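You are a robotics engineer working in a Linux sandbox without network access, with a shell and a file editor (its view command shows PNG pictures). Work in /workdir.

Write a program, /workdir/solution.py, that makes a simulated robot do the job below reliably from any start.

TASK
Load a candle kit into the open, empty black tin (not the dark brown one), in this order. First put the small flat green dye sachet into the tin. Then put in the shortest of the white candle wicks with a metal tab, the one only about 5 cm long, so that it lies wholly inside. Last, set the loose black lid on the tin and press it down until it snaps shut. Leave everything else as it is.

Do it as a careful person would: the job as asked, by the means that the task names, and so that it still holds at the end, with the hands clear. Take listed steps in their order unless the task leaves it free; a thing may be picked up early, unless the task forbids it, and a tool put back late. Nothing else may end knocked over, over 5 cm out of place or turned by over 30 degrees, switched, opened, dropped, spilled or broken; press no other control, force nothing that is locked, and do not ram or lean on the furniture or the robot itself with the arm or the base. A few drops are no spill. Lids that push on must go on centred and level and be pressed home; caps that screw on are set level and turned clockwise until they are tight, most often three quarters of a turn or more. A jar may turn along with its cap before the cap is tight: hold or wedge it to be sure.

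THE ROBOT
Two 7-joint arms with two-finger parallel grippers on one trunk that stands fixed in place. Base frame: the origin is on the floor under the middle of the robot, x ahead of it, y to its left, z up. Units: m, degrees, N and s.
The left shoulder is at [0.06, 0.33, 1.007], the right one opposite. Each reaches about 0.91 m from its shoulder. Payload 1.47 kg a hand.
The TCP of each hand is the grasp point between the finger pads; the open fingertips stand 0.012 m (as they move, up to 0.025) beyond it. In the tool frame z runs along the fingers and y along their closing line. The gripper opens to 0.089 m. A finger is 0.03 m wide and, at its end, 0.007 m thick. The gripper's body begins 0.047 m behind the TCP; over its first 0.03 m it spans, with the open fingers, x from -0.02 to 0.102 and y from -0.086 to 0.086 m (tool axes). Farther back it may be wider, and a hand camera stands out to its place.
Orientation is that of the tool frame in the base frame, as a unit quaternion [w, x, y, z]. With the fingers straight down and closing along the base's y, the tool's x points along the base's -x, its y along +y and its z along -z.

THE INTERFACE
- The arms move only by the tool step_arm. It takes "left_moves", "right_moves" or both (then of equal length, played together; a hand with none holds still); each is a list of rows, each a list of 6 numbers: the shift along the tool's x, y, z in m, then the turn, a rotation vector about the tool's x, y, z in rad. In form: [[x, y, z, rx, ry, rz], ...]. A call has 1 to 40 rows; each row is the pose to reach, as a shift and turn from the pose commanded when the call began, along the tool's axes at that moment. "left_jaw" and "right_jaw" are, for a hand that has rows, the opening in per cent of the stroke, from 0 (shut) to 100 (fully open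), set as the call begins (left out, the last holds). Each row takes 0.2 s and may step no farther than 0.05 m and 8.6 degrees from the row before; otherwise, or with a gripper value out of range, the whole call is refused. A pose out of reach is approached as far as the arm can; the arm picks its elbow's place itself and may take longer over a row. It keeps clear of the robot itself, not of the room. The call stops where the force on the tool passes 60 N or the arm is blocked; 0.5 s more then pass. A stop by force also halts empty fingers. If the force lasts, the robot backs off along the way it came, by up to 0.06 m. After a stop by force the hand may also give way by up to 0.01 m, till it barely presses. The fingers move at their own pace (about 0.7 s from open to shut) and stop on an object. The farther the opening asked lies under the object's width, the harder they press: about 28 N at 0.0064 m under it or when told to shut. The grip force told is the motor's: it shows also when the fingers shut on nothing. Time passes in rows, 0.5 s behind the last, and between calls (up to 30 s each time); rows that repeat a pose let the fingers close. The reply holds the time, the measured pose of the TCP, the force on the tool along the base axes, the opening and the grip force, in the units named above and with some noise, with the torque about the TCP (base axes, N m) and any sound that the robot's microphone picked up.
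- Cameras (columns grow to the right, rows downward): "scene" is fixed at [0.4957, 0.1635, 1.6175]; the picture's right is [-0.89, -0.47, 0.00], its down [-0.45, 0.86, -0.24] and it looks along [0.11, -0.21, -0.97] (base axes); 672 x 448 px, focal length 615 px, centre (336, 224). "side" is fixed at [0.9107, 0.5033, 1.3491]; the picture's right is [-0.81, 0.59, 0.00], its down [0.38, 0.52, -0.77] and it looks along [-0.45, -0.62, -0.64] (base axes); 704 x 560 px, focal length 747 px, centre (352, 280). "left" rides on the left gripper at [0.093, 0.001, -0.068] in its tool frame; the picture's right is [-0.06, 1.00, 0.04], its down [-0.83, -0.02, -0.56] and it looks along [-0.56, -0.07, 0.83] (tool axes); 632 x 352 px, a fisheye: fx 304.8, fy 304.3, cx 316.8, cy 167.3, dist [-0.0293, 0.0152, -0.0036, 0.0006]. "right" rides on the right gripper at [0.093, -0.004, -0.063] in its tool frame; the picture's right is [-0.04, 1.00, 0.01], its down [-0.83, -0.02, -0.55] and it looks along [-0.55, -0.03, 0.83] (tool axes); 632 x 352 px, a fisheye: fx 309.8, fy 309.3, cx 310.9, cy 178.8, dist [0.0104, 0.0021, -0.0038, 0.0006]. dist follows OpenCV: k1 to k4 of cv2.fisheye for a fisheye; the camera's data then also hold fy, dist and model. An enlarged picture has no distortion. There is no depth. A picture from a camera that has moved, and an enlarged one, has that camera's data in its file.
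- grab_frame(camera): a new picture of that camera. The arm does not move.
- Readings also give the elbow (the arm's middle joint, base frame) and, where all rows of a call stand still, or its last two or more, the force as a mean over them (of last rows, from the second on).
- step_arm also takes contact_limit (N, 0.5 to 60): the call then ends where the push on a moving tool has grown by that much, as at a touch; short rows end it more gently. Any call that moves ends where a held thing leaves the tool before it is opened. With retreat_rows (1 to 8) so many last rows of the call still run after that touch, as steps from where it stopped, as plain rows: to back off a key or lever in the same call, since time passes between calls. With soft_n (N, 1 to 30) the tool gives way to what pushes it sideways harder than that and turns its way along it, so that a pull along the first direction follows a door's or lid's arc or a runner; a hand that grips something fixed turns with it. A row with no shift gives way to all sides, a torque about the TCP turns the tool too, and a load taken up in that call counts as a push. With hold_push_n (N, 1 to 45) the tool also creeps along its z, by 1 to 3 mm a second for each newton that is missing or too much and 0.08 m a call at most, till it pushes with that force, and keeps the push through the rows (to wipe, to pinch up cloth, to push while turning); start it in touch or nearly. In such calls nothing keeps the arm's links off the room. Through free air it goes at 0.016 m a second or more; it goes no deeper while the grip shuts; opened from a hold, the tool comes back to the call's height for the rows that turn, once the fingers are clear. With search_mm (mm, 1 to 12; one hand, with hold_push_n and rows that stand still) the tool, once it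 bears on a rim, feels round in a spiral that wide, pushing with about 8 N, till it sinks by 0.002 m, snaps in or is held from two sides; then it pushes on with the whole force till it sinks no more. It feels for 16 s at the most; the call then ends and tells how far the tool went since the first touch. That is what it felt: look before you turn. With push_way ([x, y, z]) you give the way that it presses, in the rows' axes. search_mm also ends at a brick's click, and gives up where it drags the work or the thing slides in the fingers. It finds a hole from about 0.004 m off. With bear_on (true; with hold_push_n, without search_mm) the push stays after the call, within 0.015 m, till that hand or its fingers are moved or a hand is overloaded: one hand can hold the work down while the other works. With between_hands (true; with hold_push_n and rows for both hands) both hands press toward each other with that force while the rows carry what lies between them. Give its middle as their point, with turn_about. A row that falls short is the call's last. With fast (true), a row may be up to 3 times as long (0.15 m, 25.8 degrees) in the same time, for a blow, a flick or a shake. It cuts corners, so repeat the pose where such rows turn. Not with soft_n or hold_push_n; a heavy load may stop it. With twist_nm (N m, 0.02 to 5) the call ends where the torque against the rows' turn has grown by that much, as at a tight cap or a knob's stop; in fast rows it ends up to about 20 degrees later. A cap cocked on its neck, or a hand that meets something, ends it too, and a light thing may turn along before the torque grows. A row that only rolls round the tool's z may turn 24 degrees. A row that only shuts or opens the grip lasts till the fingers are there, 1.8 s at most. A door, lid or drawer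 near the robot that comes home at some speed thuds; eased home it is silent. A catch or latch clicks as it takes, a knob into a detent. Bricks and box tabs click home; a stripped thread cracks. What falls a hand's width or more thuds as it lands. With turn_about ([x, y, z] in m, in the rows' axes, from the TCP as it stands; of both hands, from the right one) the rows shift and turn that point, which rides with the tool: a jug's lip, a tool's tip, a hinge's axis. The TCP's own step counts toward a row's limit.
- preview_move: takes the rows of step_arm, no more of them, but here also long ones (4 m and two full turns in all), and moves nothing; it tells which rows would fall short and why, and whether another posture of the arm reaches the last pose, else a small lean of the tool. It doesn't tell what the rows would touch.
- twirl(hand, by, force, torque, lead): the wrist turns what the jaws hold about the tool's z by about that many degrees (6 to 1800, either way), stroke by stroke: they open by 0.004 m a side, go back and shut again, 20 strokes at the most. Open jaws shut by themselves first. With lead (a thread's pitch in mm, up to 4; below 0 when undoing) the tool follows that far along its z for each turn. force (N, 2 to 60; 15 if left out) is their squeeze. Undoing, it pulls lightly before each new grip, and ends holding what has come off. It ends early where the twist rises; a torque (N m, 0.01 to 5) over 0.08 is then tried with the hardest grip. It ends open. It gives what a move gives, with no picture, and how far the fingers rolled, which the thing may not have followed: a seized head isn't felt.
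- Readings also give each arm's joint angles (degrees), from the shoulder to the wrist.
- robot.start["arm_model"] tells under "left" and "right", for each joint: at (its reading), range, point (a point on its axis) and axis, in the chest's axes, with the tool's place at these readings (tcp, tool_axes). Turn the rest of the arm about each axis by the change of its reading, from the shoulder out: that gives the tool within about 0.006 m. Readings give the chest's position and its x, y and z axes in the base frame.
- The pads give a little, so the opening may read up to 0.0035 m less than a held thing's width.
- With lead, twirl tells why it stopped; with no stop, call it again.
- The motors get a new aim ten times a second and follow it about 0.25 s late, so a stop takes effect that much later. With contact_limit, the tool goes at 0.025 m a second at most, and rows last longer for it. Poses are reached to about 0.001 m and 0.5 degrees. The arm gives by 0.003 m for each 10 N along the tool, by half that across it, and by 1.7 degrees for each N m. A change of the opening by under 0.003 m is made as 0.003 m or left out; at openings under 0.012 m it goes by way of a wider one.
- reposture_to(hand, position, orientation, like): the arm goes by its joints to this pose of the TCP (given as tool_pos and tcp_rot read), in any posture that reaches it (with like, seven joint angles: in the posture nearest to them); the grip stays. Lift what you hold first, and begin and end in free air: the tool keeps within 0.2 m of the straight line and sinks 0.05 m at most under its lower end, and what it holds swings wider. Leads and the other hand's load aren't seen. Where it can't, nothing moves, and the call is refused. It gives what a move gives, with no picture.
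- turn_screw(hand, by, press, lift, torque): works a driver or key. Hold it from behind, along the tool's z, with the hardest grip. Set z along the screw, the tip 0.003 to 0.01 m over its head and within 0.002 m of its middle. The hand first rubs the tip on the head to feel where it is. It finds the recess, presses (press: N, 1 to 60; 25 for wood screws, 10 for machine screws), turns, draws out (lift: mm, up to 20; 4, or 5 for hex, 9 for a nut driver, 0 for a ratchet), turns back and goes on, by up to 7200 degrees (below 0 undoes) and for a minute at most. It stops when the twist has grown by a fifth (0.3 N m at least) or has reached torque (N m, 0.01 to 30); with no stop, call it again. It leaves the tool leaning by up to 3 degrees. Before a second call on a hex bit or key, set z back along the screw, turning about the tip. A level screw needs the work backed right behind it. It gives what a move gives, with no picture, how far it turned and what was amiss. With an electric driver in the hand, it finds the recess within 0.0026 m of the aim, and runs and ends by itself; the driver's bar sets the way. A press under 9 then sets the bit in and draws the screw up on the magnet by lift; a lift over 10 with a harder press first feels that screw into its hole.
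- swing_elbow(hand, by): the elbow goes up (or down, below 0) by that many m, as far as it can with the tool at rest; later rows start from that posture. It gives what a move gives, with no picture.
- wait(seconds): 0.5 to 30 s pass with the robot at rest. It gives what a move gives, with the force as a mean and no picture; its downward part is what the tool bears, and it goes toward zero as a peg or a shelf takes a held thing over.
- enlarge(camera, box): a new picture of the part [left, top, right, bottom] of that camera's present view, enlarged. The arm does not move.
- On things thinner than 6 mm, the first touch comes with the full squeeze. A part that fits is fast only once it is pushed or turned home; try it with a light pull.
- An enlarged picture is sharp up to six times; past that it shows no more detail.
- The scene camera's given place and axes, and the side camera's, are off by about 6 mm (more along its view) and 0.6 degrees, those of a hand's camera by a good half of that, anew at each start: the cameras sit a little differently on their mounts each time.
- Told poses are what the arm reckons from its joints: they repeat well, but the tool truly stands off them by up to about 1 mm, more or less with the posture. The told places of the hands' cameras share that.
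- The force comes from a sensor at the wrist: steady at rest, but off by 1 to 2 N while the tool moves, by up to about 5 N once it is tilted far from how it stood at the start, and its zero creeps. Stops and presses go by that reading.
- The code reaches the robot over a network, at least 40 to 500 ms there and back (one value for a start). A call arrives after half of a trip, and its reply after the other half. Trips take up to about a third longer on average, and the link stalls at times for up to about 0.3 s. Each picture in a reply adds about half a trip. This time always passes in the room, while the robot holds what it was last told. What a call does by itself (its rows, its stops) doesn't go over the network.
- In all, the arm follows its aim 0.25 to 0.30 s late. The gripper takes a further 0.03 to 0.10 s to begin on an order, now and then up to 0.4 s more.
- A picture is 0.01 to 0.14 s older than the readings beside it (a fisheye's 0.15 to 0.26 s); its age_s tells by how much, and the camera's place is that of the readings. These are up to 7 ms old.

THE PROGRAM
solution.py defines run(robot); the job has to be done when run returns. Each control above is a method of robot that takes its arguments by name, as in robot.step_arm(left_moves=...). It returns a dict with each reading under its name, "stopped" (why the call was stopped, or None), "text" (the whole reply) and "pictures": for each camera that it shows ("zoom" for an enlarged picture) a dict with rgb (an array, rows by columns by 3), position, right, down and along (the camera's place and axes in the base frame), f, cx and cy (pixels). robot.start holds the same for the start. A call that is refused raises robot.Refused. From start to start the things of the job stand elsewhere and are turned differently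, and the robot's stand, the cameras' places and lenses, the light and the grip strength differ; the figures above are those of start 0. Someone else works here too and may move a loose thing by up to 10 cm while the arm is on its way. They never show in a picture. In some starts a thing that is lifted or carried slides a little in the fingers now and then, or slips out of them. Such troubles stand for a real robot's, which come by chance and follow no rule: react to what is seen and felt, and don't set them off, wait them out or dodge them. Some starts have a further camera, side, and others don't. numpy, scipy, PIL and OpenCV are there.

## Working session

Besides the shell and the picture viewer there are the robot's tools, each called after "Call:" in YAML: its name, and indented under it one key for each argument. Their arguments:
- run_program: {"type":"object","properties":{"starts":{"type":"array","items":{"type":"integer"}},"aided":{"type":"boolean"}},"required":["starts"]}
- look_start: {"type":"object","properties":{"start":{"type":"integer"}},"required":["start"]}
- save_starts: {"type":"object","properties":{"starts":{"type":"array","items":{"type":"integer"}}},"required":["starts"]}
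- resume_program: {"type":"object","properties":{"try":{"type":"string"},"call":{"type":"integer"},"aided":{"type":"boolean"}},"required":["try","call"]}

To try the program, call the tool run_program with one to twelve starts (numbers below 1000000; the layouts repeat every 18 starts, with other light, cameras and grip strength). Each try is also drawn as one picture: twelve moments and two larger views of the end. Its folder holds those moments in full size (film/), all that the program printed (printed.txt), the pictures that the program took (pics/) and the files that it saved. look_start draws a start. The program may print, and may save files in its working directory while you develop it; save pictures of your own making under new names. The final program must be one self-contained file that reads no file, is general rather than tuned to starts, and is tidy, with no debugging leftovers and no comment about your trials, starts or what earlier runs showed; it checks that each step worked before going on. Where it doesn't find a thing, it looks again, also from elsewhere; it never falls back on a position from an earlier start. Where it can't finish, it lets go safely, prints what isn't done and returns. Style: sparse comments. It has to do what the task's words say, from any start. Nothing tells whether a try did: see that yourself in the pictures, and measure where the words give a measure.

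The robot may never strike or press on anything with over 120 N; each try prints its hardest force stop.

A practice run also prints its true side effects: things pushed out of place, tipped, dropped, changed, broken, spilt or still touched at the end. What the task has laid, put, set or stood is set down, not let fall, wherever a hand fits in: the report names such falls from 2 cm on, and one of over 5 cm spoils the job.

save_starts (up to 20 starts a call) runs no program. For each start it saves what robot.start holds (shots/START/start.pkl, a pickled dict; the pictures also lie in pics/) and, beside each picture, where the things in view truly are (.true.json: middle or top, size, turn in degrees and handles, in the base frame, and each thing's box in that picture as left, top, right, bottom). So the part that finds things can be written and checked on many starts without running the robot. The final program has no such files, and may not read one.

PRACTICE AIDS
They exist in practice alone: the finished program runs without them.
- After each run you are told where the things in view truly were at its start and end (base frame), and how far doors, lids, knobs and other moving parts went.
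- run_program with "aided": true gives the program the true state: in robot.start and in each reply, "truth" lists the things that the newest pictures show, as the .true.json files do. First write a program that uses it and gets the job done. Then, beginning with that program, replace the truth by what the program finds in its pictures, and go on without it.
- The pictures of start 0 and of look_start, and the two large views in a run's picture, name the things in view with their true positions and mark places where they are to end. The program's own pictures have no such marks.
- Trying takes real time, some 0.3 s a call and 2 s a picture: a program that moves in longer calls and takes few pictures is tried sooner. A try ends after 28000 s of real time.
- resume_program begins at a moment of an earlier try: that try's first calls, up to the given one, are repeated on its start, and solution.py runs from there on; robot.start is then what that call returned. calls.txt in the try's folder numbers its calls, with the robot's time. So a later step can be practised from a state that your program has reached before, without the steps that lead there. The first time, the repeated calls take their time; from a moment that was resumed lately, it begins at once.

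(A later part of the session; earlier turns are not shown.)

```bash
cd /workdir; sed -n 420,900p dev/main.py
```

```text
    return 2 * cv2.minEnclosingCircle(points[:, :2].astype(np.float32))[1]


# ---------------------------------------------------------------- the arms

class Arm:
    """One arm with its hand camera. `pose` is where it was last told to go."""

    def __init__(self, robot, name):
        self.robot, self.name, self.reply, self.sounds = robot, name, robot.start, ""
        self.shoulder = np.add(robot.start["chest position"], robot.start["arm_model"][name]["point"][0])
        self.lens, self.mount = robot.start["pictures"][name], None
        pos, rot = self.measured()
        camera = View(self.lens)
        self.eye, self.eye_axes = (camera.pos - pos) @ rot, camera.axes @ rot
        rest = np.array([0.38, 0.4 * np.sign(self.shoulder[1]), pos[2]])
        self.rest = Pose(rest, self.facing(rest), 0)
        self.pose = self.rot = None

    def read(self, key):
        return np.array(self.reply[f"{self.name}_{key}"])

    def measured(self):
        return self.read("tool_pos"), Rotation.from_quat(np.roll(self.read("tcp_rot"), -1)).as_matrix()

    def where(self, tool_points):
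        pos, rot = self.measured()
        return pos + tool_points @ rot.T

    def in_tool(self, place):
        pos, rot = self.measured()
        return (place - pos) @ rot

    def facing(self, place):
        return heading(place - self.shoulder)

    def slack(self, pose):
        """How much farther the wrist could be from the shoulder at this pose."""
        axis = pose.rot[:, 2]
        wrist = pose.pos - 0.247 * axis - self.shoulder
        return 0.649 - np.hypot(wrist @ axis, np.linalg.norm(np.cross(wrist, axis)) - 0.076)

    def upright(self, tool_point, place, tilt=0):
        """The pose that puts a tool point at a place, leaning out no more than the reach calls for."""
        poses = [Pose.putting(tool_point, place, self.facing(place), t) for t in range(tilt, 42, 2)]
        return next((pose for pose in poses if self.slack(pose) > 0.015), poses[-1])

    def viewpoint(self, place, yaw, tilt):
        pose = Pose.putting(self.eye, place, yaw, tilt)
        while self.slack(pose) < 0.02 and apart(pose.pos, self.shoulder) > 0.3:
            pose += -0.01 * toward(self.facing(pose.pos))
        return pose

    def park(self):
        if self.pose is self.rest:
            return
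        if self.pose is not None:
            self.move(self.pose + ((self.rest.pos[2] - 0.05 - self.pose.pos[2]) * UP - 0.08 * toward(self.facing(self.pose.pos))))
        turn = np.roll(Rotation.from_matrix(self.rest.rot).as_quat(), 1)
        self.reply = self.robot.reposture_to(hand=self.name, position=self.rest.pos.tolist(),
                                             orientation=turn.tolist(), like=ELBOW_UP)
        self.pose, self.rot = self.rest, self.rest.rot

    def move(self, goal, opening=None, step=0.04, settle=0, **options):
        """Goes straight to the goal and tells whether it got there."""
        turn = np.hypot(goal.yaw - self.pose.yaw, goal.tilt - self.pose.tilt)
        if turn > 120:
            return all(self.move(pose, opening, step, settle, **options) for pose in self.pose.steps_to(goal, 2))
        start, distance = self.pose, np.linalg.norm(goal.pos - self.pose.pos)
        poses = start.steps_to(goal, int(np.clip(np.ceil(max(distance / step, turn / 7)), 1, 40 - settle))) + [goal] * settle
        options[f"{self.name}_moves"] = [
            np.r_[(pose.pos - start.pos) @ self.rot, Rotation.from_matrix(self.rot.T @ pose.rot).as_rotvec()].tolist()
            for pose in poses]
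        if opening is not None:
            options[f"{self.name}_jaw"] = float(np.clip(100 * opening / STROKE, 0, 100))
        self.reply = self.robot.step_arm(**options)
        self.sounds += str(self.reply.get("heard", ""))
        if not self.reply["stopped"] and "out of reach" not in self.reply["text"]:
            self.pose, self.rot = goal, goal.rot
            return True
        pos, self.rot = self.measured()
        yaw = goal.yaw + (heading(self.rot[:, 0]) - goal.yaw + 180) % 360 - 180
        self.pose = Pose(pos, yaw, np.degrees(np.arcsin(self.rot[2, 0])))
        return False

    def ease(self, goal, step=0.002, force=3):
        return self.move(goal, step=step, contact_limit=force)

    def set_jaws(self, opening):
        self.move(self.pose, opening, settle=4)

    def wide_view(self):
        return undistort(self.robot.grab_frame(camera=self.name)["pictures"][self.name])

    def enlarged(self, middle, half):
        size = np.array(self.lens["rgb"].shape[1::-1])
        half = min(half, size[1] / 2)
        middle = np.clip(middle, half, size - half)
        box = np.r_[middle - half, middle + half].round().astype(int).tolist()
        return self.robot.enlarge(camera=self.name, box=box)["pictures"]["zoom"]

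    def view_of(self, place, radius):
        v = self.eye_axes @ (self.in_tool(place) - self.eye)
        distance, f = np.linalg.norm(v), self.lens["f"]
        middle = unit(v[:2]) * np.arccos(v[2] / distance) * f + [self.lens["cx"], self.lens["cy"]]
        return View(self.enlarged(middle, np.arctan(radius / distance) * f), self.mount)


# ---------------------------------------------------------------- the job

class Job:
    def __init__(self, robot):
        self.robot = robot
        self.arms = [Arm(robot, "left"), Arm(robot, "right")]
        self.overhead = min(arm.rest.pos[2] for arm in self.arms) + 0.06
        self.middle = np.array([0.65, 0, self.overhead - 0.36])
        self.clutter, self.ground = np.zeros((0, 3)), []
        self.known, self.seen_by, self.view, self.held = {}, {}, None, None
        self.chance = np.random.default_rng(0)

    @property
    def table(self):
        return self.middle[2]

    def set_table(self, z):
        for thing in self.known.values():
            thing.pos = thing.pos + (z - self.table) * UP
        self.middle[2] = z

    # ---- looking

    def fixed_views(self):
        self.arm.park()
        for name in ("scene", "side"):
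            if name in self.robot.start["pictures"]:
                yield View(self.robot.grab_frame(camera=name)["pictures"][name])

    def sweeping_views(self):
        for aside, ahead in itertools.product((0, 0.2, -0.2), (-0.08, 0.1)):
            place = np.r_[self.middle[:2] + [ahead, aside], self.overhead]
            self.use(min(self.arms, key=lambda arm: apart(arm.shoulder, place) - 0.15 * (arm is self.arm)), place)
            self.travel(self.arm.viewpoint(place, self.arm.facing(place), 30), STROKE)
            yield View(self.arm.wide_view(), self.arm.mount)

    def sightings(self, kind, view, within=0.45):
        return [thing for thing in find(kind, view, self.table) if apart(thing.pos, self.middle) < within
                and min(apart(thing.pos, arm.shoulder) for arm in self.arms) < REACH]

    def take_stock(self):
        for arm in self.arms:
            arm.park()
        for view in self.fixed_views():
            things = [thing for kind, count in (("lid", 2), ("sachet", 1), ("wick", 1))
                      for thing in self.sightings(kind, view, np.inf)[:count]]
            if things:
                self.middle = np.median([thing.pos for thing in things], 0)
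            if len(things) > 2:
                break
        places = np.array([thing.pos for thing in things if apart(thing.pos, self.middle) < 0.35] or [self.middle])
        self.use(min(self.arms, key=lambda arm: apart(places, arm.shoulder).max()), *places)

    def switch_to(self, arm):
        if arm is not self.arm:
            self.arm.park()
            self.arm = arm

    def use(self, arm, *places):
        self.switch_to(arm)
        if arm.mount is None:
            self.survey(np.array([*places, *(thing.pos for thing in self.known.values())]))

    def survey(self, places):
        """Calibrates the hand's camera and maps the table from six viewpoints."""
        arm, wide, narrow = self.arm, [], []
        middle = (places.min(0) + places.max(0)) / 2 * LEVEL
        yaw = arm.facing(middle)
        for onward in (0.05, 0.12, -0.03):
            for ahead, aside, turn, tilt in ((0, 0.09, 70, 15), (0, 0.07, 0, 34), (-0.08, 0, 0, 42),
                                             (0.05, 0, 0, 34), (0, -0.07, 0, 34), (0, -0.09, -70, 15)):
                place = middle + (onward + ahead) * toward(yaw) + aside * toward(yaw + 90) + self.overhead * UP
                arm.move(arm.viewpoint(place, yaw + turn, tilt), STROKE, settle=4)
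                wide.append(arm.wide_view())
                narrow.append(arm.enlarged([arm.lens["cx"], arm.lens["cy"]], np.inf))
            arm.mount, points = calibrate(narrow)
            z = table_height(points, middle + self.table * UP)
            if z is not None:
                break
        else:
            raise Stuck("the table's height could not be measured")
        if not self.ground:
            self.set_table(z)
        views = [View(picture, arm.mount) for picture in wide]
        self.clutter = np.r_[self.clutter, relief(views, middle + 0.03 * toward(yaw) + self.table * UP)]
        self.ground += [(view, bare_table(view, places * LEVEL + self.table * UP)) for view in views]
        for thing in self.known.values():
            self.remember(thing)

    def remember(self, thing):
        self.known[thing.kind] = thing
        own = (apart(self.clutter, thing.pos) < thing.radius + 0.009) & (self.clutter[:, 2] < thing.top[2] + 0.01)
        self.clutter = self.clutter[~own]

    def look_down(self, place, offset=0.0):
        arm, yaw = self.arm, self.arm.facing(place)
        self.travel(arm.viewpoint(place * LEVEL + (self.table + 0.23) * UP - offset * toward(yaw), yaw, 28), STROKE)
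        return arm.view_of(place, 0.085)

    def measure(self, view, guess):
        things = find(guess.kind, view, guess.pos[2])
        if guess.kind in OUTLINE:
            things = [fit for fit in (fit_round(view, disc) for disc in things) if fit.score > 0.4]
        things = [thing for thing in things if apart(thing.pos, guess.pos) < 0.05]
        return max(things, key=lambda thing: thing.score, default=None)

    def is_as_tall(self, view, thing):
        """Tells the tin from its lid by how the outline shifts in a second view."""
        other = self.measure(view, replace(thing, kind="lid" if thing.kind == "tin" else "tin"))
        second = self.look_down(thing.pos, 0.07)
        own, rival = (fit_round(second, t, 0.0002, 0, 0.0002, band=0.002).score if t else 0 for t in (thing, other))
        return own > max(rival, 0.35)

    def inspect(self, guess):
        for offset in (0, 0.06):
            view = self.look_down(guess.pos, offset)
            thing = self.measure(view, guess)
            if thing and apart(thing.pos, guess.pos) > 0.025:
                view = self.look_down(thing.pos, offset)
                thing = self.measure(view, thing)
            if thing:
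                self.view, last = view, self.known.get(thing.kind)
                familiar = thing.kind not in OUTLINE or (last and apart(thing.pos, last.pos) < 0.02)
                return thing if familiar or self.is_as_tall(view, thing) else None

    def guesses(self, kind):
        if kind in self.known:
            yield self.known[kind]
        else:
            agreed = [thing for view, _ in self.ground[-5:-1] for thing in self.sightings(kind, view)]
            yield from distinct(replace(thing, score=self.likelihood(thing, agreed)) for thing in agreed)[:1]
        for view in itertools.chain(self.fixed_views(), self.sweeping_views(), self.fixed_views()):
            yield from self.sightings(kind, view)[:3]

    def likelihood(self, thing, sightings):
        support = sum(other.score for other in sightings if apart(other.pos, thing.pos) < 0.015)
        if thing.kind in OUTLINE:
            heights = self.clutter[apart(self.clutter, thing.pos) < thing.radius + 0.005, 2] - self.table
            if (np.sum(np.abs(heights - 0.032) < 0.011) > 40) != (thing.kind == "tin"):
                support *= 0.1
        return support

    def locate(self, kind):
        """Finds a thing and measures it from close by, with the arm that suits it."""
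        for guess in self.guesses(kind):
            taken = [thing.pos for other, thing in self.known.items() if other in OUTLINE and other != kind]
            if guess is not self.known.get(kind) and any(apart(guess.pos, pos) < 0.025 for pos in taken):
                continue
            self.use(min(self.arms, key=lambda arm: self.effort(arm, guess)), guess.pos)
            thing = self.inspect(guess)
            if thing:
                self.seen_by[kind] = self.arm
                self.remember(thing)
                return thing
        raise Stuck(f"the {kind} was not found")

    # ---- planning

    def crowding(self, poses, opening, skip=None):
        """How much of what stands on the table lies in the way of the hand and its load."""
        rounds = [ring(place, thing.radius) for thing in self.known.values() if thing.kind in OUTLINE and thing.kind != skip
                  for place in np.linspace(thing.pos, thing.top, 3)]
        points, total = np.concatenate([self.clutter, *rounds]), 0
        for pose in poses:
            gap = outside_hand((points - pose.pos) @ pose.rot, opening)
            if self.held:
                load = pose.at(self.held.point)
                beside = apart(points, load) - self.held.thing.radius
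                gap = np.minimum(gap, np.maximum(beside, np.abs(points[:, 2] - load[2] - 0.006) - 0.008))
            total += np.clip(1 - gap / 0.003, 0, 3).sum()
        return total

    def covered(self, points):
        """The share of these places at which something other than bare table was seen."""
        points = (points * LEVEL + self.table * UP).reshape(1, -1, 3)
        votes = np.concatenate([view.sample(points, bare) for view, bare in self.ground])
        return np.mean(np.nansum(votes, 0) < 0.6 * np.isfinite(votes).sum(0))

    def strain(self, arm, pose):
        turn = abs(pose.yaw - arm.facing(pose.pos))
        return np.interp(arm.slack(pose), [-1, 0, 0.006, 0.025], [1000, 30, 1, 0]) + np.interp(turn, [30, 95, 115], [0, 0.5, 30])

    def grasps(self, arm, thing):
        if thing.kind == "sachet":
            ways = [(turn, tilt, -0.012, span, span + 0.009, 0.4 * span, cost + abs(tilt - 25) / 10)
                    for turns, span, cost in (((90, 270), thing.size, 0), ((0, 180), thing.width, 2))
                    for turn in turns for tilt in (18, 25, 32)]
        elif thing.kind == "wick":
            ways = [(turn, tilt, 0, 0.005, opening, 0, tilt / 8 + (opening < 0.02) / 2)
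                    for turn in (0, 180) for tilt in (0, 8, 15) for opening in (0.016, 0.024)]
        else:
            ways = [(turn, tilt, -0.006, thing.size, thing.size + 0.014, thing.size - 0.009, abs(tilt - 28) / 12)
                    for turn in range(0, 360, 12) for tilt in (28, 34, 40)]
        facing = arm.facing(thing.pos)
        for turn, tilt, x, span, opening, closing, cost in ways:
            yaw = facing + (thing.yaw + turn - facing + 180) % 360 - 180
            if abs(yaw - facing) < 115:
                pose = Pose.putting(fingertip(span, x), thing.pos, yaw, tilt)
                pose += (thing.pos - pose.at(fingertip(span, -0.0155))) * UP
                yield Grasp(thing, pose, (thing.pos - pose.pos) @ pose.rot, opening, closing, cost + self.strain(arm, pose))

    def effort(self, arm, thing):
        change = 0.8 * (arm is not self.arm)
        if thing.kind == "tin":
            return change + 20 * max(apart(thing.pos, arm.shoulder) - 0.82, 0)
        at_tin = arm.upright(fingertip(0), self.known["tin"].pos, 14 if thing.kind == "wick" else 26)
        lean = max(at_tin.tilt - 14, 0) / 3 if thing.kind == "wick" else 0
        return change + min(grasp.cost for grasp in self.grasps(arm, thing)) + self.strain(arm, at_tin) + lean

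    def hindrance(self, grasp):
        pad = grid([-0.018, grasp.opening / 2 - 0.002], [0.019, grasp.opening / 2 + 0.01], 0.003, fingertip(grasp.opening)[2])
        footing = self.covered(grasp.pose.at(np.r_[pad, pad * [1, -1, 1]]))
        return 8 * footing + self.crowding([grasp.pose], grasp.opening, grasp.thing.kind) / 15

    def travel(self, goal, opening=None):
        """Goes up, across and down to the goal, by the lowest way that is clear."""
        arm, start = self.arm, self.arm.pose
        width = max(arm.read("gripper_width"), opening or 0)
        skip = self.held and self.held.thing.kind

        def route(extra, retreat):
            height = goal.pos[2] + extra
            lifted = start + (max(height - start.pos[2], 0) * UP - retreat * toward(start.yaw))
            return [start, lifted, goal + extra * UP, goal]

        def cost(way):
            corners = route(*way)
            poses = [pose for a, b in zip(corners, corners[1:])
                     for pose in a.steps_to(b, int(np.ceil(np.linalg.norm(a.pos - b.pos) / 0.015)))]
            return max(self.crowding(poses, width, skip), 15) + 300 * sum(way) + 1000 * (min(map(arm.slack, corners[1:])) < 0)

        corners = route(*min(itertools.product((0, 0.02, 0.045, 0.08), (0, 0.025, 0.06)), key=cost))
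        stops = [b for a, b in zip(corners, corners[1:]) if np.linalg.norm(a.pos - b.pos) > 0.008][:-1] + [goal]
        return all(arm.move(pose, opening, 0.015 if self.held else 0.04, 4 * (pose is goal)) for pose in stops)

    # ---- handling

    def withdraw(self):
        arm = self.arm
        arm.move(arm.pose + 0.006 * UP, step=0.003)
        arm.move(arm.pose.back(max(self.table + 0.09 - arm.pose.at(fingertip(0))[2], 0.02)), step=0.015)

    def gripping(self):
        width = self.arm.read("gripper_width")
        if self.held.thing.kind == "wick":
            return 0.001 < width < 0.009
        return self.held.thing.kind == "sachet" or width > self.held.closing + 0.002

    def pick(self, thing, attempt):
        arm = self.arm
        grasp = min(self.grasps(arm, thing), key=lambda g: g.cost + self.hindrance(g) + self.chance.uniform(0, 0.6 * attempt))
        if arm.slack(grasp.pose) < 0:
            raise Stuck(f"the {thing.kind} is out of reach")
        self.travel(grasp.pose.back(0.1), grasp.opening)
        close = {"sachet": self.pinch, "wick": self.pinch, "lid": self.clasp}[thing.kind]
        if arm.ease(grasp.pose + 0.009 * UP, 0.005, 5) and close(grasp, attempt):
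            self.held = grasp
            if self.gripping():
                arm.move(grasp.pose + 0.008 * UP, step=0.003)
                return True
            self.held = None
            arm.set_jaws(grasp.opening)
        self.withdraw()
        return False

    def feel_table(self, grasp):
        """Lowers the open fingers onto the table, and corrects its height and the grasp by what they meet."""
        if self.arm.ease(grasp.pose + -0.014 * UP, 0.001, 2):
            return False
        error = self.arm.where(fingertip(grasp.opening, -0.0155))[2] - self.table
        if error > 0.007:
            return False
        self.set_table(self.table + error)
        grasp.pose += error * UP
        return True

    def pinch(self, grasp, attempt):
        arm = self.arm
        if not self.feel_table(grasp):
            return False
        press = min(0.002 + 0.0007 * attempt, 0.0045) if grasp.thing.kind == "sachet" else -0.0005
        arm.move(grasp.pose + (arm.pose.pos[2] - press - grasp.pose.pos[2]) * UP, settle=1)
        arm.set_jaws(grasp.closing)
        return True

    def clasp(self, grasp, attempt):
        arm = self.arm
        if grasp.thing.pos[2] < self.table + 0.01 and not self.feel_table(grasp):
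            return False
        arm.move(grasp.pose + 0.0015 * UP, step=0.003, settle=3)
        lid = fit_round(arm.view_of(grasp.thing.pos, 0.055), grasp.thing, 0.002, 0, 0.001)
        if lid.score < 0.4 - 0.05 * attempt or apart(lid.pos, grasp.thing.pos) > 0.005:
            return False
        grasp.thing, grasp.point = lid, arm.in_tool(lid.pos)
        arm.set_jaws(grasp.closing)
        return True

    def let_go(self, opening):
        self.arm.set_jaws(opening)
        self.held = None

    def put_back(self):
        if self.held and self.gripping():
            pose = self.held.pose
            self.travel(pose + 0.03 * UP)
            self.arm.ease(pose + 0.001 * UP)
            self.let_go(self.held.opening)
            self.withdraw()
        self.held = None

    def carry_over_tin(self, pose):
        """Brings the load over the tin, and sees that both are still there."""
        arm, tin = self.arm, self.known["tin"]
        if not (self.travel(pose) and self.gripping()):
            return False
        view = arm.view_of(tin.top, 0.06)
        seen = fit_round(view, tin, 0.005, 0.001, 0.0003)
        if seen.score < 0.3 or apart(seen.pos, tin.pos) > 0.005:
            return False
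        if self.held.thing.kind == "sachet":
            between = arm.where(grid([-0.024, -0.003], [0, 0.003], 0.0005, fingertip(0)[2]))
            _, green, blue = view.sample(between).transpose(2, 0, 1)
            return np.mean(green - blue > 4 + 0.3 * green) > 0.3
        return True

    def place_sachet(self):
        arm, tin, grasp = self.arm, self.known["tin"], self.held
        pose = arm.upright(fingertip(grasp.thing.size, -0.012), tin.top, round(grasp.pose.tilt))
        if not self.carry_over_tin(pose + 0.01 * UP):
            return False
        arm.ease(pose + -0.001 * UP)
        self.let_go(grasp.opening - 0.007)
        arm.move(pose + 0.015 * UP, step=0.005)
        return True

    def place_wick(self):
        """The wick nearly spans the tin, so it goes in aslant: the low end first, then the high one."""
        arm, tin = self.arm, self.known["tin"]
        pose = arm.upright(fingertip(0.005), tin.top, 14)
        along, depth = toward(pose.yaw), tin.top[2] - self.table - 0.007
        if not self.carry_over_tin(pose + 0.02 * UP):
            return False
        for shift in (0, -0.004, 0.004, -0.008, 0.008):
            way = [pose + ((shift + ahead) * along + height * UP) for ahead, height in
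                   ((0.005, 0.017), (0.005, 0.002), (-0.002, -0.001), (-0.002, -0.013), (0.001, -depth))]
            all(arm.ease(step) for step in way)
            if not self.gripping() or arm.pose.pos[2] < pose.pos[2] - 0.012:
                arm.move(arm.pose + 0.002 * UP)
                self.let_go(0.013)
                arm.move(arm.pose + 0.035 * UP, step=0.005)
                return True
            arm.move(arm.pose + (way[0].pos - arm.pose.pos) * UP, step=0.005)
        return False

    def tuck_in(self, tin, line):
        """Pushes a wick that leans on the wall down flat."""
        arm, off = self.arm, (line.mean(0) - tin.pos) * LEVEL
        pose = arm.upright(fingertip(0), tin.pos + off * min(1, 0.006 / np.linalg.norm(off)))
        self.travel(pose + 0.07 * UP, 0)
        arm.ease(pose + 0.012 * UP, force=4)
        arm.move(pose + 0.07 * UP, step=0.008)

    def is_inside(self, kind, placed):
        for look in range(3):
            tin = self.locate("tin")
            dye, line = contents(self.view, tin)
            if kind == "sachet":
                return dye > 0.015 ** 2
            shown = extent(line) / self.known["wick"].size
            if shown < 0.4 or shown > 0.82 or look == 2:
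                return shown > (0.4 if placed else 0.75)
            self.tuck_in(tin, line)
```

```bash
cd /workdir; sed -n 900,1030p dev/main.py; cat dev/mk.sh dev/tracer.py dev/rec.py dev/logs.py; ls runs | tail
```

```text
            self.tuck_in(tin, line)

    def load(self, kind):
        for attempt in range(ATTEMPTS):
            thing = self.locate(kind)
            if self.seen_by["tin"] is not self.arm:
                self.locate("tin")
                thing = self.locate(kind)
            if self.pick(thing, attempt):
                placed = self.place_sachet() if kind == "sachet" else self.place_wick()
                self.put_back()
                if self.is_inside(kind, placed):
                    return
        raise Stuck(f"the {kind} would not go into the tin")

    def line_up_lid(self):
        """Holds the lid beside the tin, over bare table, and measures both. Gives the pose that puts it on the rim."""
        arm, tin, grasp = self.arm, self.known["tin"], self.held

        def cost(pose):
            under = ring(pose.at(grasp.point), grasp.thing.radius + 0.01)
            return self.strain(arm, pose) + 4 * self.covered(under) + self.crowding([pose], grasp.opening, "lid") / 15

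        beside = min((Pose.putting(grasp.point, tin.top + 0.008 * UP - (tin.size + 0.012) * toward(yaw), yaw, grasp.pose.tilt)
                      for yaw in arm.facing(tin.pos) + np.arange(-90, 91, 15)),
                     key=lambda pose: cost(pose) + self.strain(arm, pose + (tin.size + 0.012) * toward(pose.yaw)))
        if not (self.travel(beside) and self.gripping()):
            return None
        tin = fit_round(arm.view_of(tin.top, 0.052), tin, 0.005, 0, 0.001)
        lid = replace(grasp.thing, pos=arm.where(grasp.point))
        lid = fit_round(arm.view_of(lid.pos, 0.055), lid, 0.003, 0.0005, 0, 0.02)
        if tin.score < 0.4:
            return None
        self.remember(tin)
        if lid.score > 0.4:
            grasp.point = arm.in_tool(lid.pos)
        return Pose.putting(grasp.point, tin.top, beside.yaw, beside.tilt)

    def place_lid(self):
        arm, grasp = self.arm, self.held
        shifts = 0.0013 * np.array([(0, 0), (0.5, 0), (-1, 0), (0, 1), (0, -1), (1.5, 0), (-2, 0), (0, 0)])
        for ahead, aside in shifts:
            pose = self.line_up_lid()
            if pose is None:
                return
            rim = self.known["tin"].top + ahead * toward(pose.yaw) + aside * toward(pose.yaw + 90)
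            for height in (0.008, 0.003):
                arm.move(pose + height * UP, step=0.012, settle=3)
                pose += (rim - arm.where(grasp.point)) * LEVEL
            if not self.gripping():
                return
            touched = not arm.ease(pose + -0.016 * UP, 0.001, 5)
            if touched and arm.where(grasp.point)[2] < rim[2] - 0.005:
                self.let_go(grasp.opening)
                arm.move(arm.pose + 0.02 * UP, step=0.005)
                return
            arm.move(pose + 0.008 * UP, step=0.004)

    def lid_on_tin(self):
        """Looks whether the lid lies on the tin, and tells whether it is centred there."""
        tin, lid = self.known["tin"], self.known["lid"]
        view = self.look_down(tin.top)
        lid = self.measure(view, replace(lid, pos=tin.top - 0.006 * UP))
        if lid is None or contents(view, replace(lid, size=0.9 * lid.size))[0] > 0.012 ** 2:
            self.locate("tin")
            return False
        self.remember(lid)
        return apart(lid.pos, tin.pos) < 0.005

    def press(self, place):
        """Pushes down ever harder, till the lid snaps, while keeping the fingers from creeping sideways."""
        arm = self.arm
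        pose = arm.upright(fingertip(0), place)
        if pose.tilt:
            pose = arm.upright(fingertip(0, -0.0155), place, pose.tilt)
        self.travel(pose.back(0.06), 0)
        arm.ease(pose + 0.012 * UP, 0.005, 5)
        if not arm.ease(pose + -0.012 * UP, 0.001):
            touch = arm.pose
            for _ in range(14):
                creep = (arm.read("tool_pos") - touch.pos - 0.00015 * arm.read("force")) * LEVEL
                moved = arm.move(arm.pose + (-0.002 * UP - creep), step=0.001, settle=2)
                if not moved or "snap" in arm.sounds or arm.read("force")[2] > HARDEST_PUSH:
                    break
            arm.move(touch + 0.003 * UP, step=0.0015)
        self.withdraw()

    def snapped(self):
        return any("snap" in arm.sounds for arm in self.arms)

    def shut(self):
        for attempt in range(ATTEMPTS):
            if self.pick(self.locate("lid"), attempt):
                self.place_lid()
                self.put_back()
                if self.lid_on_tin():
                    break
        else:
            raise Stuck("the lid would not sit on the tin")
        place = self.known["lid"].pos
        self.switch_to(min(self.arms, key=lambda arm: max(apart(place, arm.shoulder), 0.68) - 0.02 * (arm is self.arm)))
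        for offset in (np.zeros(3), *ring(0, 0.018, 4)):
            if not self.snapped():
                self.press(self.known["lid"].top + offset)
        if not self.snapped():
            raise Stuck("the lid did not snap")

    def clear_hands(self):
        self.put_back()
        self.arm.park()


def run(robot):
    job = Job(robot)
    steps = [("look over the table", job.take_stock),
             ("find the tin", lambda: job.locate("tin")),
             ("put the dye sachet into the tin", lambda: job.load("sachet")),
             ("put the short wick into the tin", lambda: job.load("wick")),
             ("shut the tin with its lid", job.shut),
             ("clear the hands", job.clear_hands)]
    for done, (_, step) in enumerate(steps):
        try:
            step()
        except (Stuck, robot.Refused) as trouble:
            print(f"Stopped, as {trouble}. Not done: {'; '.join(name for name, _ in steps[done:-1])}.")
            job.clear_hands()
            return
    print("The sachet and the wick are in the tin, and its lid has snapped shut.")
cd /workdir; cat dev/main.py dev/rec.py dev/tracer.py $1 > solution.py; python -c "import solution"


np.set_printoptions(precision=4, suppress=True, linewidth=200)
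def _s(x):
    if isinstance(x, Thing): return f'<{x.kind} {x.pos} d{x.size*1000:.1f} s{x.score:.2f} y{x.yaw:.0f}>'
    if isinstance(x, Pose): return f'<{x.pos} y{x.yaw:.0f} t{x.tilt:.0f}>'
    if isinstance(x, Grasp): return f'<G {_s(x.pose)} o{x.opening*1000:.0f} c{x.cost:.1f}>'
    if isinstance(x, Arm): return x.name
    if isinstance(x, (View, Job)): return ''
    return str(x)[:80]
_D = [0]; _R = []; _LOG = []
def _out(t): _LOG.append(f'{len(_R[0].log)-1:3d} ' + ' ' * _D[0] + t)
def _wrap(f, name, pre=True):
    def g(*a, **k):
        args = ' '.join(_s(x) for x in a)
        if pre: _out(f'{name} {args}'); old = _R[0].tag; _R[0].tag = name
        _D[0] += 1
        try: r = f(*a, **k)
        finally: _D[0] -= 1
        if pre: _R[0].tag = old
        if r is not None: _out(f'={name} {"" if pre else args} -> {_s(r)}')
        return r
    return g
for _n in 'survey locate inspect is_as_tall pick feel_table pinch clasp put_back carry_over_tin place_sachet place_wick tuck_in is_inside line_up_lid place_lid lid_on_tin press set_table'.split():
    if hasattr(Job, _n): setattr(Job, _n, _wrap(getattr(Job, _n), _n))
fit_round = _wrap(fit_round, 'fit', False)
_move = Arm.move
def _m(s, goal, *a, **k):
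    r = _move(s, goal, *a, **k)
    _out(f'. {s.name[0]} {_s(goal)} e{((s.read("tool_pos")-goal.pos)*1000).round(1)} F{s.read("force")} w{s.read("gripper_width")*1000:.1f}/{s.read("grip_force")} {s.reply.get("heard","")} {"" if r else "STOP "+str(s.reply["stopped"])[28:70]}')
    return r
Arm.move = _m
_run = run
def run(robot):
    r = Recorder(robot); _R[:] = [r]
    try: _run(r)
    finally:
        r.save(); open('trace.txt', 'w').write('\n'.join(_LOG) + '\n')
        print('calls', len(r.log), 'picks', sum(' pick ' in l for l in _LOG), 'lineups', sum(' line_up_lid' in l for l in _LOG), 'presses', sum(' press ' in l for l in _LOG), 'tucks', sum(' tuck_in' in l for l in _LOG))

class Recorder:
    def __init__(s, robot):
        s._r = robot; s.start = robot.start; s.Refused = robot.Refused; s.log = [('start', {}, s._strip(robot.start), None)]; s.tag = None
        s.T = {t['name']: t for t in robot.start.get('truth', [])}
    def _strip(s, r):
        r = dict(r)
        if r.get('pictures'):
            import cv2
            r['pictures'] = {k: dict(v, rgb=cv2.imencode('.png', v['rgb'])[1]) for k, v in r['pictures'].items()}
        return r
    def __getattr__(s, n):
        def f(**kw):
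            r = getattr(s._r, n)(**kw)
            s.T.update({t['name']: t for t in r.get('truth', [])})
            s.log.append((n, kw, s._strip(r), s.tag)); return r
        return f
    def save(s):
        import pickle
        pickle.dump(s.log, open('log.pkl', 'wb'))
import pickle,glob,cv2,numpy as np,sys
def load(run):
    L=pickle.load(open(f'/workdir/runs/{run}/log.pkl','rb')); T={}
    out=[]; last={}
    for n,kw,r,tag in L:
        T=dict(T); T.update({t['name']:t for t in r.get('truth',[])})
        for v in (r.get('pictures') or {}).values(): v['rgb']=cv2.imdecode(v['rgb'],1)
        r={**last,**r}; last={k:v for k,v in r.items() if k.startswith(('left_','right_','clock'))}
        out.append(dict(call=n,kw=kw,r=r,tag=(tag or '').replace('very short tabbed candle ','').replace('green dye ','').replace('black tin lid','lid').replace('black ',''),T=T,pic=next(iter(r['pictures'].values())) if r.get('pictures') else None))
    return out
def sheet(ims,out,cols,w,labels=None):
    ims=[cv2.resize(m if m.ndim==3 else np.dstack([m]*3),(w,int(m.shape[0]*w/m.shape[1])),interpolation=cv2.INTER_AREA) for m in ims]
    H=max(m.shape[0] for m in ims); rows=(len(ims)+cols-1)//cols
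    o=np.zeros((rows*H,cols*w,3),np.uint8)
    for i,m in enumerate(ims):
        m=np.ascontiguousarray(m[...,::-1].astype(np.uint8))
        if labels: cv2.putText(m,str(labels[i]),(3,14),0,0.45,(0,0,0),3); cv2.putText(m,str(labels[i]),(3,14),0,0.45,(0,255,255),1)
        o[i//cols*H:i//cols*H+m.shape[0],i%cols*w:i%cols*w+w]=m
    cv2.imwrite('/workdir/pics/'+out,o)
if __name__=='__main__':
    L=[e for e in load(sys.argv[1])[1:] if e['pic'] and not e['tag'].startswith('sc')]
    sheet([e['pic']['rgb'] for e in L],'m1.png',6,320,[e['tag'] for e in L])
015_start46
015_start47
015_start48
015_start49
015_start50
015_start51
015_start52
015_start53
016_start55
016_start56
```

```bash
cd /workdir; grep -v '^ *[0-9]* *\. ' runs/016_start55/trace.txt | cut -c1-200 | tail -75
```

```text
 99   is_as_tall   <lid [ 0.7923 -0.076   0.7062] d64.6 s1.00 y0>
 99    =fit  <tin [ 0.7935 -0.0755  0.7062] d53.0 s1.00 y0> -> <tin [ 0.7926 -0.0748  0.7062] d58.4 s0.99 y0>
101    =fit  <lid [ 0.7923 -0.076   0.7062] d64.6 s1.00 y0> 0.0002 0 0.0002 -> <lid [ 0.7923 -0.0764  0.7062] d64.8 s0.98 y0>
101    =fit  <tin [ 0.7926 -0.0748  0.7062] d58.4 s0.99 y0> 0.0002 0 0.0002 -> <tin [ 0.7858 -0.0785  0.7062] d58.4 s0.98 y0>
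101   =is_as_tall  -> False
102  inspect  <lid [ 0.7945 -0.0825  0.7062] d68.0 s0.67 y0>
104   =fit  <lid [ 0.7925 -0.077   0.7062] d62.0 s0.98 y0> -> <lid [ 0.7921 -0.076   0.7062] d64.5 s1.00 y0>
104   is_as_tall   <lid [ 0.7921 -0.076   0.7062] d64.5 s1.00 y0>
104    =fit  <tin [ 0.792  -0.0775  0.7062] d56.0 s0.99 y0> -> <tin [ 0.7921 -0.0766  0.7062] d58.4 s1.00 y0>
106    =fit  <lid [ 0.7921 -0.076   0.7062] d64.5 s1.00 y0> 0.0002 0 0.0002 -> <lid [ 0.7924 -0.0765  0.7062] d64.7 s0.98 y0>
106    =fit  <tin [ 0.7921 -0.0766  0.7062] d58.4 s1.00 y0> 0.0002 0 0.0002 -> <tin [ 0.7859 -0.0786  0.7062] d58.3 s0.99 y0>
106   =is_as_tall  -> False
106  inspect  <lid [ 0.6115 -0.0255  0.7062] d71.0 s0.63 y0>
108   =fit  <lid [0.6175 0.0025 0.7062] d65.0 s0.94 y0> -> <lid [0.6187 0.0027 0.7062] d70.0 s1.00 y0>
108   =fit  <lid [ 0.535  -0.0005  0.7062] d50.0 s0.42 y0> -> <lid [0.5304 0.0068 0.7062] d44.5 s0.19 y0>
110   =fit  <lid [0.617  0.     0.7062] d65.0 s0.98 y0> -> <lid [ 0.6181 -0.0001  0.7062] d69.8 s0.99 y0>
110   is_as_tall   <lid [ 0.6181 -0.0001  0.7062] d69.8 s0.99 y0>
110    =fit  <tin [0.618  0.001  0.7062] d59.0 s0.97 y0> -> <tin [0.6181 0.0002 0.7062] d62.6 s1.00 y0>
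112    =fit  <lid [ 0.6181 -0.0001  0.7062] d69.8 s0.99 y0> 0.0002 0 0.0002 -> <lid [0.6245 0.0039 0.7062] d70.6 s0.96 y0>
112    =fit  <tin [0.6181 0.0002 0.7062] d62.6 s1.00 y0> 0.0002 0 0.0002 -> <tin [ 0.6175 -0.0002  0.7062] d63.1 s0.97 y0>
112   =is_as_tall  -> False
112  inspect  <lid [0.3505 0.291  0.7062] d59.0 s0.54 y0>
119  inspect  <lid [ 0.7885 -0.074   0.7062] d62.0 s0.99 y0>
121   =fit  <lid [ 0.7915 -0.076   0.7062] d59.0 s0.99 y0> -> <lid [ 0.792  -0.0762  0.7062] d64.6 s1.00 y0>
121   is_as_tall   <lid [ 0.792  -0.0762  0.7062] d64.6 s1.00 y0>
121    =fit  <tin [ 0.791  -0.0765  0.7062] d53.0 s0.99 y0> -> <tin [ 0.7915 -0.076   0.7062] d58.4 s1.00 y0>
123    =fit  <lid [ 0.792  -0.0762  0.7062] d64.6 s1.00 y0> 0.0002 0 0.0002 -> <lid [ 0.7923 -0.0765  0.7062] d64.8 s0.98 y0>
123    =fit  <tin [ 0.7915 -0.076   0.7062] d58.4 s1.00 y0> 0.0002 0 0.0002 -> <tin [ 0.7858 -0.0787  0.7062] d58.4 s0.99 y0>
123   =is_as_tall  -> False
126  inspect  <lid [ 0.7925 -0.073   0.7062] d59.0 s0.99 y0>
128   =fit  <lid [ 0.7925 -0.076   0.7062] d62.0 s0.99 y0> -> <lid [ 0.7922 -0.0762  0.7062] d64.7 s1.00 y0>
128   is_as_tall   <lid [ 0.7922 -0.0762  0.7062] d64.7 s1.00 y0>
128    =fit  <tin [ 0.792  -0.0765  0.7062] d56.0 s0.99 y0> -> <tin [ 0.7921 -0.0759  0.7062] d58.5 s1.00 y0>
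130    =fit  <lid [ 0.7922 -0.0762  0.7062] d64.7 s1.00 y0> 0.0002 0 0.0002 -> <lid [ 0.7923 -0.0767  0.7062] d64.8 s0.98 y0>
130    =fit  <tin [ 0.7921 -0.0759  0.7062] d58.5 s1.00 y0> 0.0002 0 0.0002 -> <tin [ 0.7858 -0.0788  0.7062] d58.5 s0.98 y0>
130   =is_as_tall  -> False
138  inspect  <lid [ 0.792  -0.0685  0.7062] d65.0 s0.97 y0>
140   =fit  <lid [ 0.7925 -0.0765  0.7062] d62.0 s0.99 y0> -> <lid [ 0.7924 -0.076   0.7062] d64.5 s1.00 y0>
140   is_as_tall   <lid [ 0.7924 -0.076   0.7062] d64.5 s1.00 y0>
140    =fit  <tin [ 0.792  -0.0755  0.7062] d56.0 s0.99 y0> -> <tin [ 0.7923 -0.0752  0.7062] d58.3 s1.00 y0>
142    =fit  <lid [ 0.7924 -0.076   0.7062] d64.5 s1.00 y0> 0.0002 0 0.0002 -> <lid [ 0.7922 -0.076   0.7062] d64.8 s0.97 y0>
142    =fit  <tin [ 0.7923 -0.0752  0.7062] d58.3 s1.00 y0> 0.0002 0 0.0002 -> <tin [ 0.7857 -0.0782  0.7062] d58.5 s0.99 y0>
142   =is_as_tall  -> False
147  inspect  <lid [ 0.792  -0.0775  0.7062] d62.0 s0.98 y0>
149   =fit  <lid [ 0.7925 -0.076   0.7062] d62.0 s0.98 y0> -> <lid [ 0.7924 -0.076   0.7062] d64.6 s1.00 y0>
149   is_as_tall   <lid [ 0.7924 -0.076   0.7062] d64.6 s1.00 y0>
149    =fit  <tin [ 0.792  -0.0765  0.7062] d56.0 s0.99 y0> -> <tin [ 0.7922 -0.076   0.7062] d58.4 s1.00 y0>
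151    =fit  <lid [ 0.7924 -0.076   0.7062] d64.6 s1.00 y0> 0.0002 0 0.0002 -> <lid [ 0.7922 -0.0765  0.7062] d64.7 s0.98 y0>
151    =fit  <tin [ 0.7922 -0.076   0.7062] d58.4 s1.00 y0> 0.0002 0 0.0002 -> <tin [ 0.7858 -0.0786  0.7062] d58.3 s0.98 y0>
151   =is_as_tall  -> False
154  inspect  <lid [ 0.796  -0.0645  0.7062] d62.0 s0.99 y0>
156   =fit  <lid [ 0.7925 -0.0765  0.7062] d62.0 s0.99 y0> -> <lid [ 0.7922 -0.076   0.7062] d64.6 s1.00 y0>
156   is_as_tall   <lid [ 0.7922 -0.076   0.7062] d64.6 s1.00 y0>
156    =fit  <tin [ 0.792  -0.0755  0.7062] d53.0 s1.00 y0> -> <tin [ 0.7925 -0.0749  0.7062] d58.4 s0.98 y0>
158    =fit  <lid [ 0.7922 -0.076   0.7062] d64.6 s1.00 y0> 0.0002 0 0.0002 -> <lid [ 0.7921 -0.0763  0.7062] d64.8 s0.97 y0>
158    =fit  <tin [ 0.7925 -0.0749  0.7062] d58.4 s0.98 y0> 0.0002 0 0.0002 -> <tin [ 0.7856 -0.0785  0.7062] d58.4 s0.99 y0>
158   =is_as_tall  -> False
159  inspect  <lid [ 0.7945 -0.0825  0.7062] d68.0 s0.67 y0>
161   =fit  <lid [ 0.7925 -0.077   0.7062] d62.0 s0.98 y0> -> <lid [ 0.7921 -0.0761  0.7062] d64.5 s1.00 y0>
161   is_as_tall   <lid [ 0.7921 -0.0761  0.7062] d64.5 s1.00 y0>
161    =fit  <tin [ 0.792  -0.0775  0.7062] d56.0 s0.99 y0> -> <tin [ 0.7923 -0.0767  0.7062] d58.4 s1.00 y0>
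163    =fit  <lid [ 0.7921 -0.0761  0.7062] d64.5 s1.00 y0> 0.0002 0 0.0002 -> <lid [ 0.7922 -0.0761  0.7062] d64.8 s0.98 y0>
163    =fit  <tin [ 0.7923 -0.0767  0.7062] d58.4 s1.00 y0> 0.0002 0 0.0002 -> <tin [ 0.7858 -0.0782  0.7062] d58.3 s0.99 y0>
163   =is_as_tall  -> False
163  inspect  <lid [ 0.6115 -0.0255  0.7062] d71.0 s0.63 y0>
165   =fit  <lid [0.619  0.001  0.7062] d68.0 s0.94 y0> -> <lid [0.619  0.0027 0.7062] d70.0 s1.00 y0>
165   =fit  <lid [ 0.5365 -0.0005  0.7062] d50.0 s0.42 y0> -> <lid [0.5319 0.006  0.7062] d43.5 s0.17 y0>
167   =fit  <lid [0.617  0.     0.7062] d65.0 s0.98 y0> -> <lid [ 0.6179 -0.0003  0.7062] d69.8 s1.00 y0>
167   is_as_tall   <lid [ 0.6179 -0.0003  0.7062] d69.8 s1.00 y0>
167    =fit  <tin [ 0.6165 -0.0005  0.7062] d59.0 s0.96 y0> -> <tin [ 0.6179 -0.      0.7062] d62.6 s0.99 y0>
169    =fit  <lid [ 0.6179 -0.0003  0.7062] d69.8 s1.00 y0> 0.0002 0 0.0002 -> <lid [0.6245 0.0037 0.7062] d70.7 s0.97 y0>
169    =fit  <tin [ 0.6179 -0.      0.7062] d62.6 s0.99 y0> 0.0002 0 0.0002 -> <tin [ 0.6174 -0.0005  0.7062] d63.2 s0.97 y0>
169   =is_as_tall  -> False
169  inspect  <lid [0.3505 0.291  0.7062] d59.0 s0.54 y0>
173 put_back 
```

```bash
cd /workdir; tail -60 runs/016_start56/trace.txt | cut -c1-200
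```

```text
 76    =fit  <tin [ 0.8175 -0.167   0.7661] d59.0 s1.00 y0> -> <tin [ 0.8175 -0.1658  0.7661] d62.4 s1.00 y0>
 77    . r <[ 0.6991 -0.1966  0.8981] y12 t28> e[0.3 0.3 0.2] F[ 0.5 -0.1  0.6] w88.7/0.0  
 78    =fit  <lid [ 0.8181 -0.1658  0.7661] d69.6 s1.00 y0> 0.0002 0 0.0002 -> <lid [ 0.8182 -0.1662  0.7661] d69.7 s0.98 y0>
 78    =fit  <tin [ 0.8175 -0.1658  0.7661] d62.4 s1.00 y0> 0.0002 0 0.0002 -> <tin [ 0.8111 -0.1677  0.7661] d62.2 s0.95 y0>
 78   =is_as_tall  -> True
 78  =inspect  -> <lid [ 0.8181 -0.1658  0.7661] d69.6 s1.00 y0>
 78 =locate  -> <lid [ 0.8181 -0.1658  0.7661] d69.6 s1.00 y0>
 78 pick  <lid [ 0.8181 -0.1658  0.7661] d69.6 s1.00 y0> 0
 79  . r <[ 0.7689 -0.1554  0.878 ] y-12 t28> e[ 0.4 -0.1  0.2] F[0.3 0.1 0.2] w83.6/0.1  
 80  . r <[ 0.8148 -0.1651  0.7987] y-12 t28> e[-0.4 -0.4  0.2] F[0.2 0.2 0.6] w83.6/0.1  
 80  clasp  <G <[ 0.8148 -0.1651  0.7897] y-12 t28> o84 c0.0> 0
 80   feel_table  <G <[ 0.8148 -0.1651  0.7897] y-12 t28> o84 c0.0>
 81    . r <[ 0.8148 -0.1651  0.7757] y-12 t28> e[-0.1  0.4  9.4] F[0.6 0.  1.1] w84.0/0.4  STOP d): the force on the tool changed by as mu
 81    set_table  0.7654030097982654
 81   =feel_table  -> True
 82   . r <[ 0.8148 -0.1651  0.7905] y-12 t28> e[ 0.8 -0.3 -0.1] F[0.7 0.2 0.1] w83.6/0.0  
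 83   =fit  <lid [ 0.8181 -0.1658  0.7654] d69.6 s1.00 y0> 0.002 0 0.001 -> <lid [ 0.8186 -0.166   0.7654] d70.0 s0.96 y0>
 84   . r <[ 0.8148 -0.1651  0.7905] y-12 t28> e[ 0.7 -0.3 -0. ] F[0.8 0.  0.1] w68.7/22.2  
 84  =clasp  -> True
 85  . r <[ 0.8148 -0.1651  0.797 ] y-12 t28> e[ 0.7 -0.2 -0.2] F[0.4 0.1 0.3] w68.7/22.1  
 85 =pick  -> True
 85 place_lid 
 85  line_up_lid 
 86   . r <[ 0.8148 -0.1651  0.8357] y-12 t28> e[ 0.  -0.9 -0.1] F[0.7 0.2 0. ] w68.7/21.3  
 87   . r <[ 0.6252 -0.2047  0.8357] y63 t28> e[ 0.6 -0.8 -0. ] F[ 0.1 -0.5  1.3] w68.7/21.8  
 88   =fit  <tin [ 0.6622 -0.1312  0.7654] d67.3 s1.00 y0> 0.005 0 0.001 -> <tin [ 0.6625 -0.1313  0.7654] d67.8 s1.00 y0>
 89   =fit  <lid [ 0.6272 -0.2027  0.8107] d70.0 s0.96 y0> 0.003 0.0005 0 0.02 -> <lid [ 0.6274 -0.2028  0.8107] d70.0 s0.80 y0>
 89  =line_up_lid  -> <[ 0.661  -0.1339  0.8281] y63 t28>
 90  . r <[ 0.661  -0.1339  0.8361] y63 t28> e[ 0.5 -0.3 -0.7] F[ 0.1 -0.5  1.2] w68.7/21.1  
 91  . r <[ 0.6605 -0.1335  0.8311] y63 t28> e[ 0.8 -0.7  0.1] F[ 0.1 -0.6  1.3] w68.7/21.7  
 92  . r <[ 0.6602 -0.1332  0.8121] y63 t28> e[ 1.1 -0.3  7.2] F[ 0.1 -0.2  2. ] w68.7/21.6  STOP d): the force on the tool changed by as mu
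 93  . r <[ 0.6613 -0.1335  0.8193] y63 t28> e[0. 0. 0.] F[ 0.2 -0.5  1.1] w84.0/0.2  
 94  . r <[ 0.6613 -0.1335  0.8393] y63 t28> e[ 0.6  0.1 -0.4] F[ 0.3 -0.6  0.8] w84.0/0.0  
 94 put_back 
 94 lid_on_tin 
 95  . r <[ 0.6613 -0.1335  0.8973] y63 t28> e[-0.4 -0.1  0.3] F[ 0.4 -0.5  1.2] w88.7/0.0  
 96  . r <[ 0.614  -0.1525  0.8973] y18 t28> e[ 0.  -0.2 -0.2] F[0.8 0.1 0.9] w88.7/0.1  
 97  =fit  <lid [ 0.661  -0.1305  0.7971] d65.0 s0.98 y0> -> <lid [ 0.6618 -0.1304  0.7971] d68.8 s1.00 y0>
 97 =lid_on_tin  -> True
 97 press  [ 0.6618 -0.1304  0.8091]
 98  . r <[ 0.6618 -0.1304  0.8932] y18 t0> e[ 0.1 -0.1 -0.5] F[-0.3 -0.3  0.1] w0.0/22.7  
 99  . r <[ 0.6618 -0.1304  0.8452] y18 t0> e[ 0.3  0.1 -0.7] F[-0.1 -0.1  0.3] w0.0/22.7  
100  . r <[ 0.6618 -0.1304  0.8212] y18 t0> e[0.6 0.6 9.6] F[-0.5 -0.4  0.9] w0.0/22.5  STOP d): the force on the tool changed by as mu
101  . r <[ 0.6623 -0.1299  0.8288] y18 t-0> e[ 0.1 -0.4  1.9] F[-0.6 -0.5  3.6] w0.0/22.0  
102  . r <[ 0.6622 -0.1294  0.8268] y18 t-0> e[ 0.3 -0.5  3.8] F[-0.5 -0.7  5.9] w0.0/21.8  
103  . r <[ 0.6621 -0.1294  0.8248] y18 t-0> e[ 0.7 -0.2  5.7] F[-1.  -0.4  8.4] w0.0/21.6  
104  . r <[ 0.6615 -0.1297  0.8228] y18 t-0> e[1.6 0.1 7.6] F[-2.1 -1.  11.6] w0.0/22.0  
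105  . r <[ 0.6605 -0.1301  0.8208] y18 t-0> e[2.5 0.5 9.5] F[-0.7 -0.4 12.9] w0.0/22.6  
106  . r <[ 0.6598 -0.1303  0.8188] y18 t-0> e[ 2.8  0.6 11.5] F[ 0.3 -0.2 13.6] w0.0/21.9  
107  . r <[ 0.6596 -0.1304  0.8168] y18 t-0> e[ 3.   0.8 13.4] F[-0.5 -0.4 16.1] w0.0/22.3  
108  . r <[ 0.6594 -0.1307  0.8148] y18 t-0> e[ 3.6  1.3 15.3] F[-1.3 -0.8 19. ] w0.0/21.7  
109  . r <[ 0.6586 -0.1312  0.8128] y18 t-0> e[ 4.4  1.7 17.2] F[ 0.7  0.4 20.7] w0.0/22.3  
110  . r <[ 0.6581 -0.1315  0.8108] y18 t-0> e[ 5.1  2.  18.7] F[-0.2 -0.2 23. ] w0.0/21.6  
111  . r <[ 0.6572 -0.1318  0.8088] y18 t-0> e[ 6.   2.6 20.2] F[-0.4 -0.7 25.6] w0.0/22.0  
112  . r <[ 0.6564 -0.1325  0.8068] y18 t-0> e[ 6.5  2.9 22.1] F[ 0.6  0.  27. ] w0.0/21.9 snap 
113  . r <[ 0.6624 -0.1298  0.8338] y18 t-0> e[-0.6 -0.6 -1. ] F[ 0.3 -0.3  0.1] w0.0/22.4  
114  . r <[ 0.6624 -0.1298  0.8398] y18 t-0> e[-0.7 -0.7 -0.7] F[-0.2  0.   0.1] w0.0/22.3  
115  . r <[ 0.6625 -0.1298  0.8795] y18 t-0> e[-0.7 -0.6  0.2] F[-0.1 -0.5  0.2] w0.0/22.9  
115 put_back 
116 . r <[ 0.5866 -0.155   0.9654] y18 t-0> e[-1.3 -1.  -0.7] F[-0.2 -0.7  0.4] w0.0/23.0  
```

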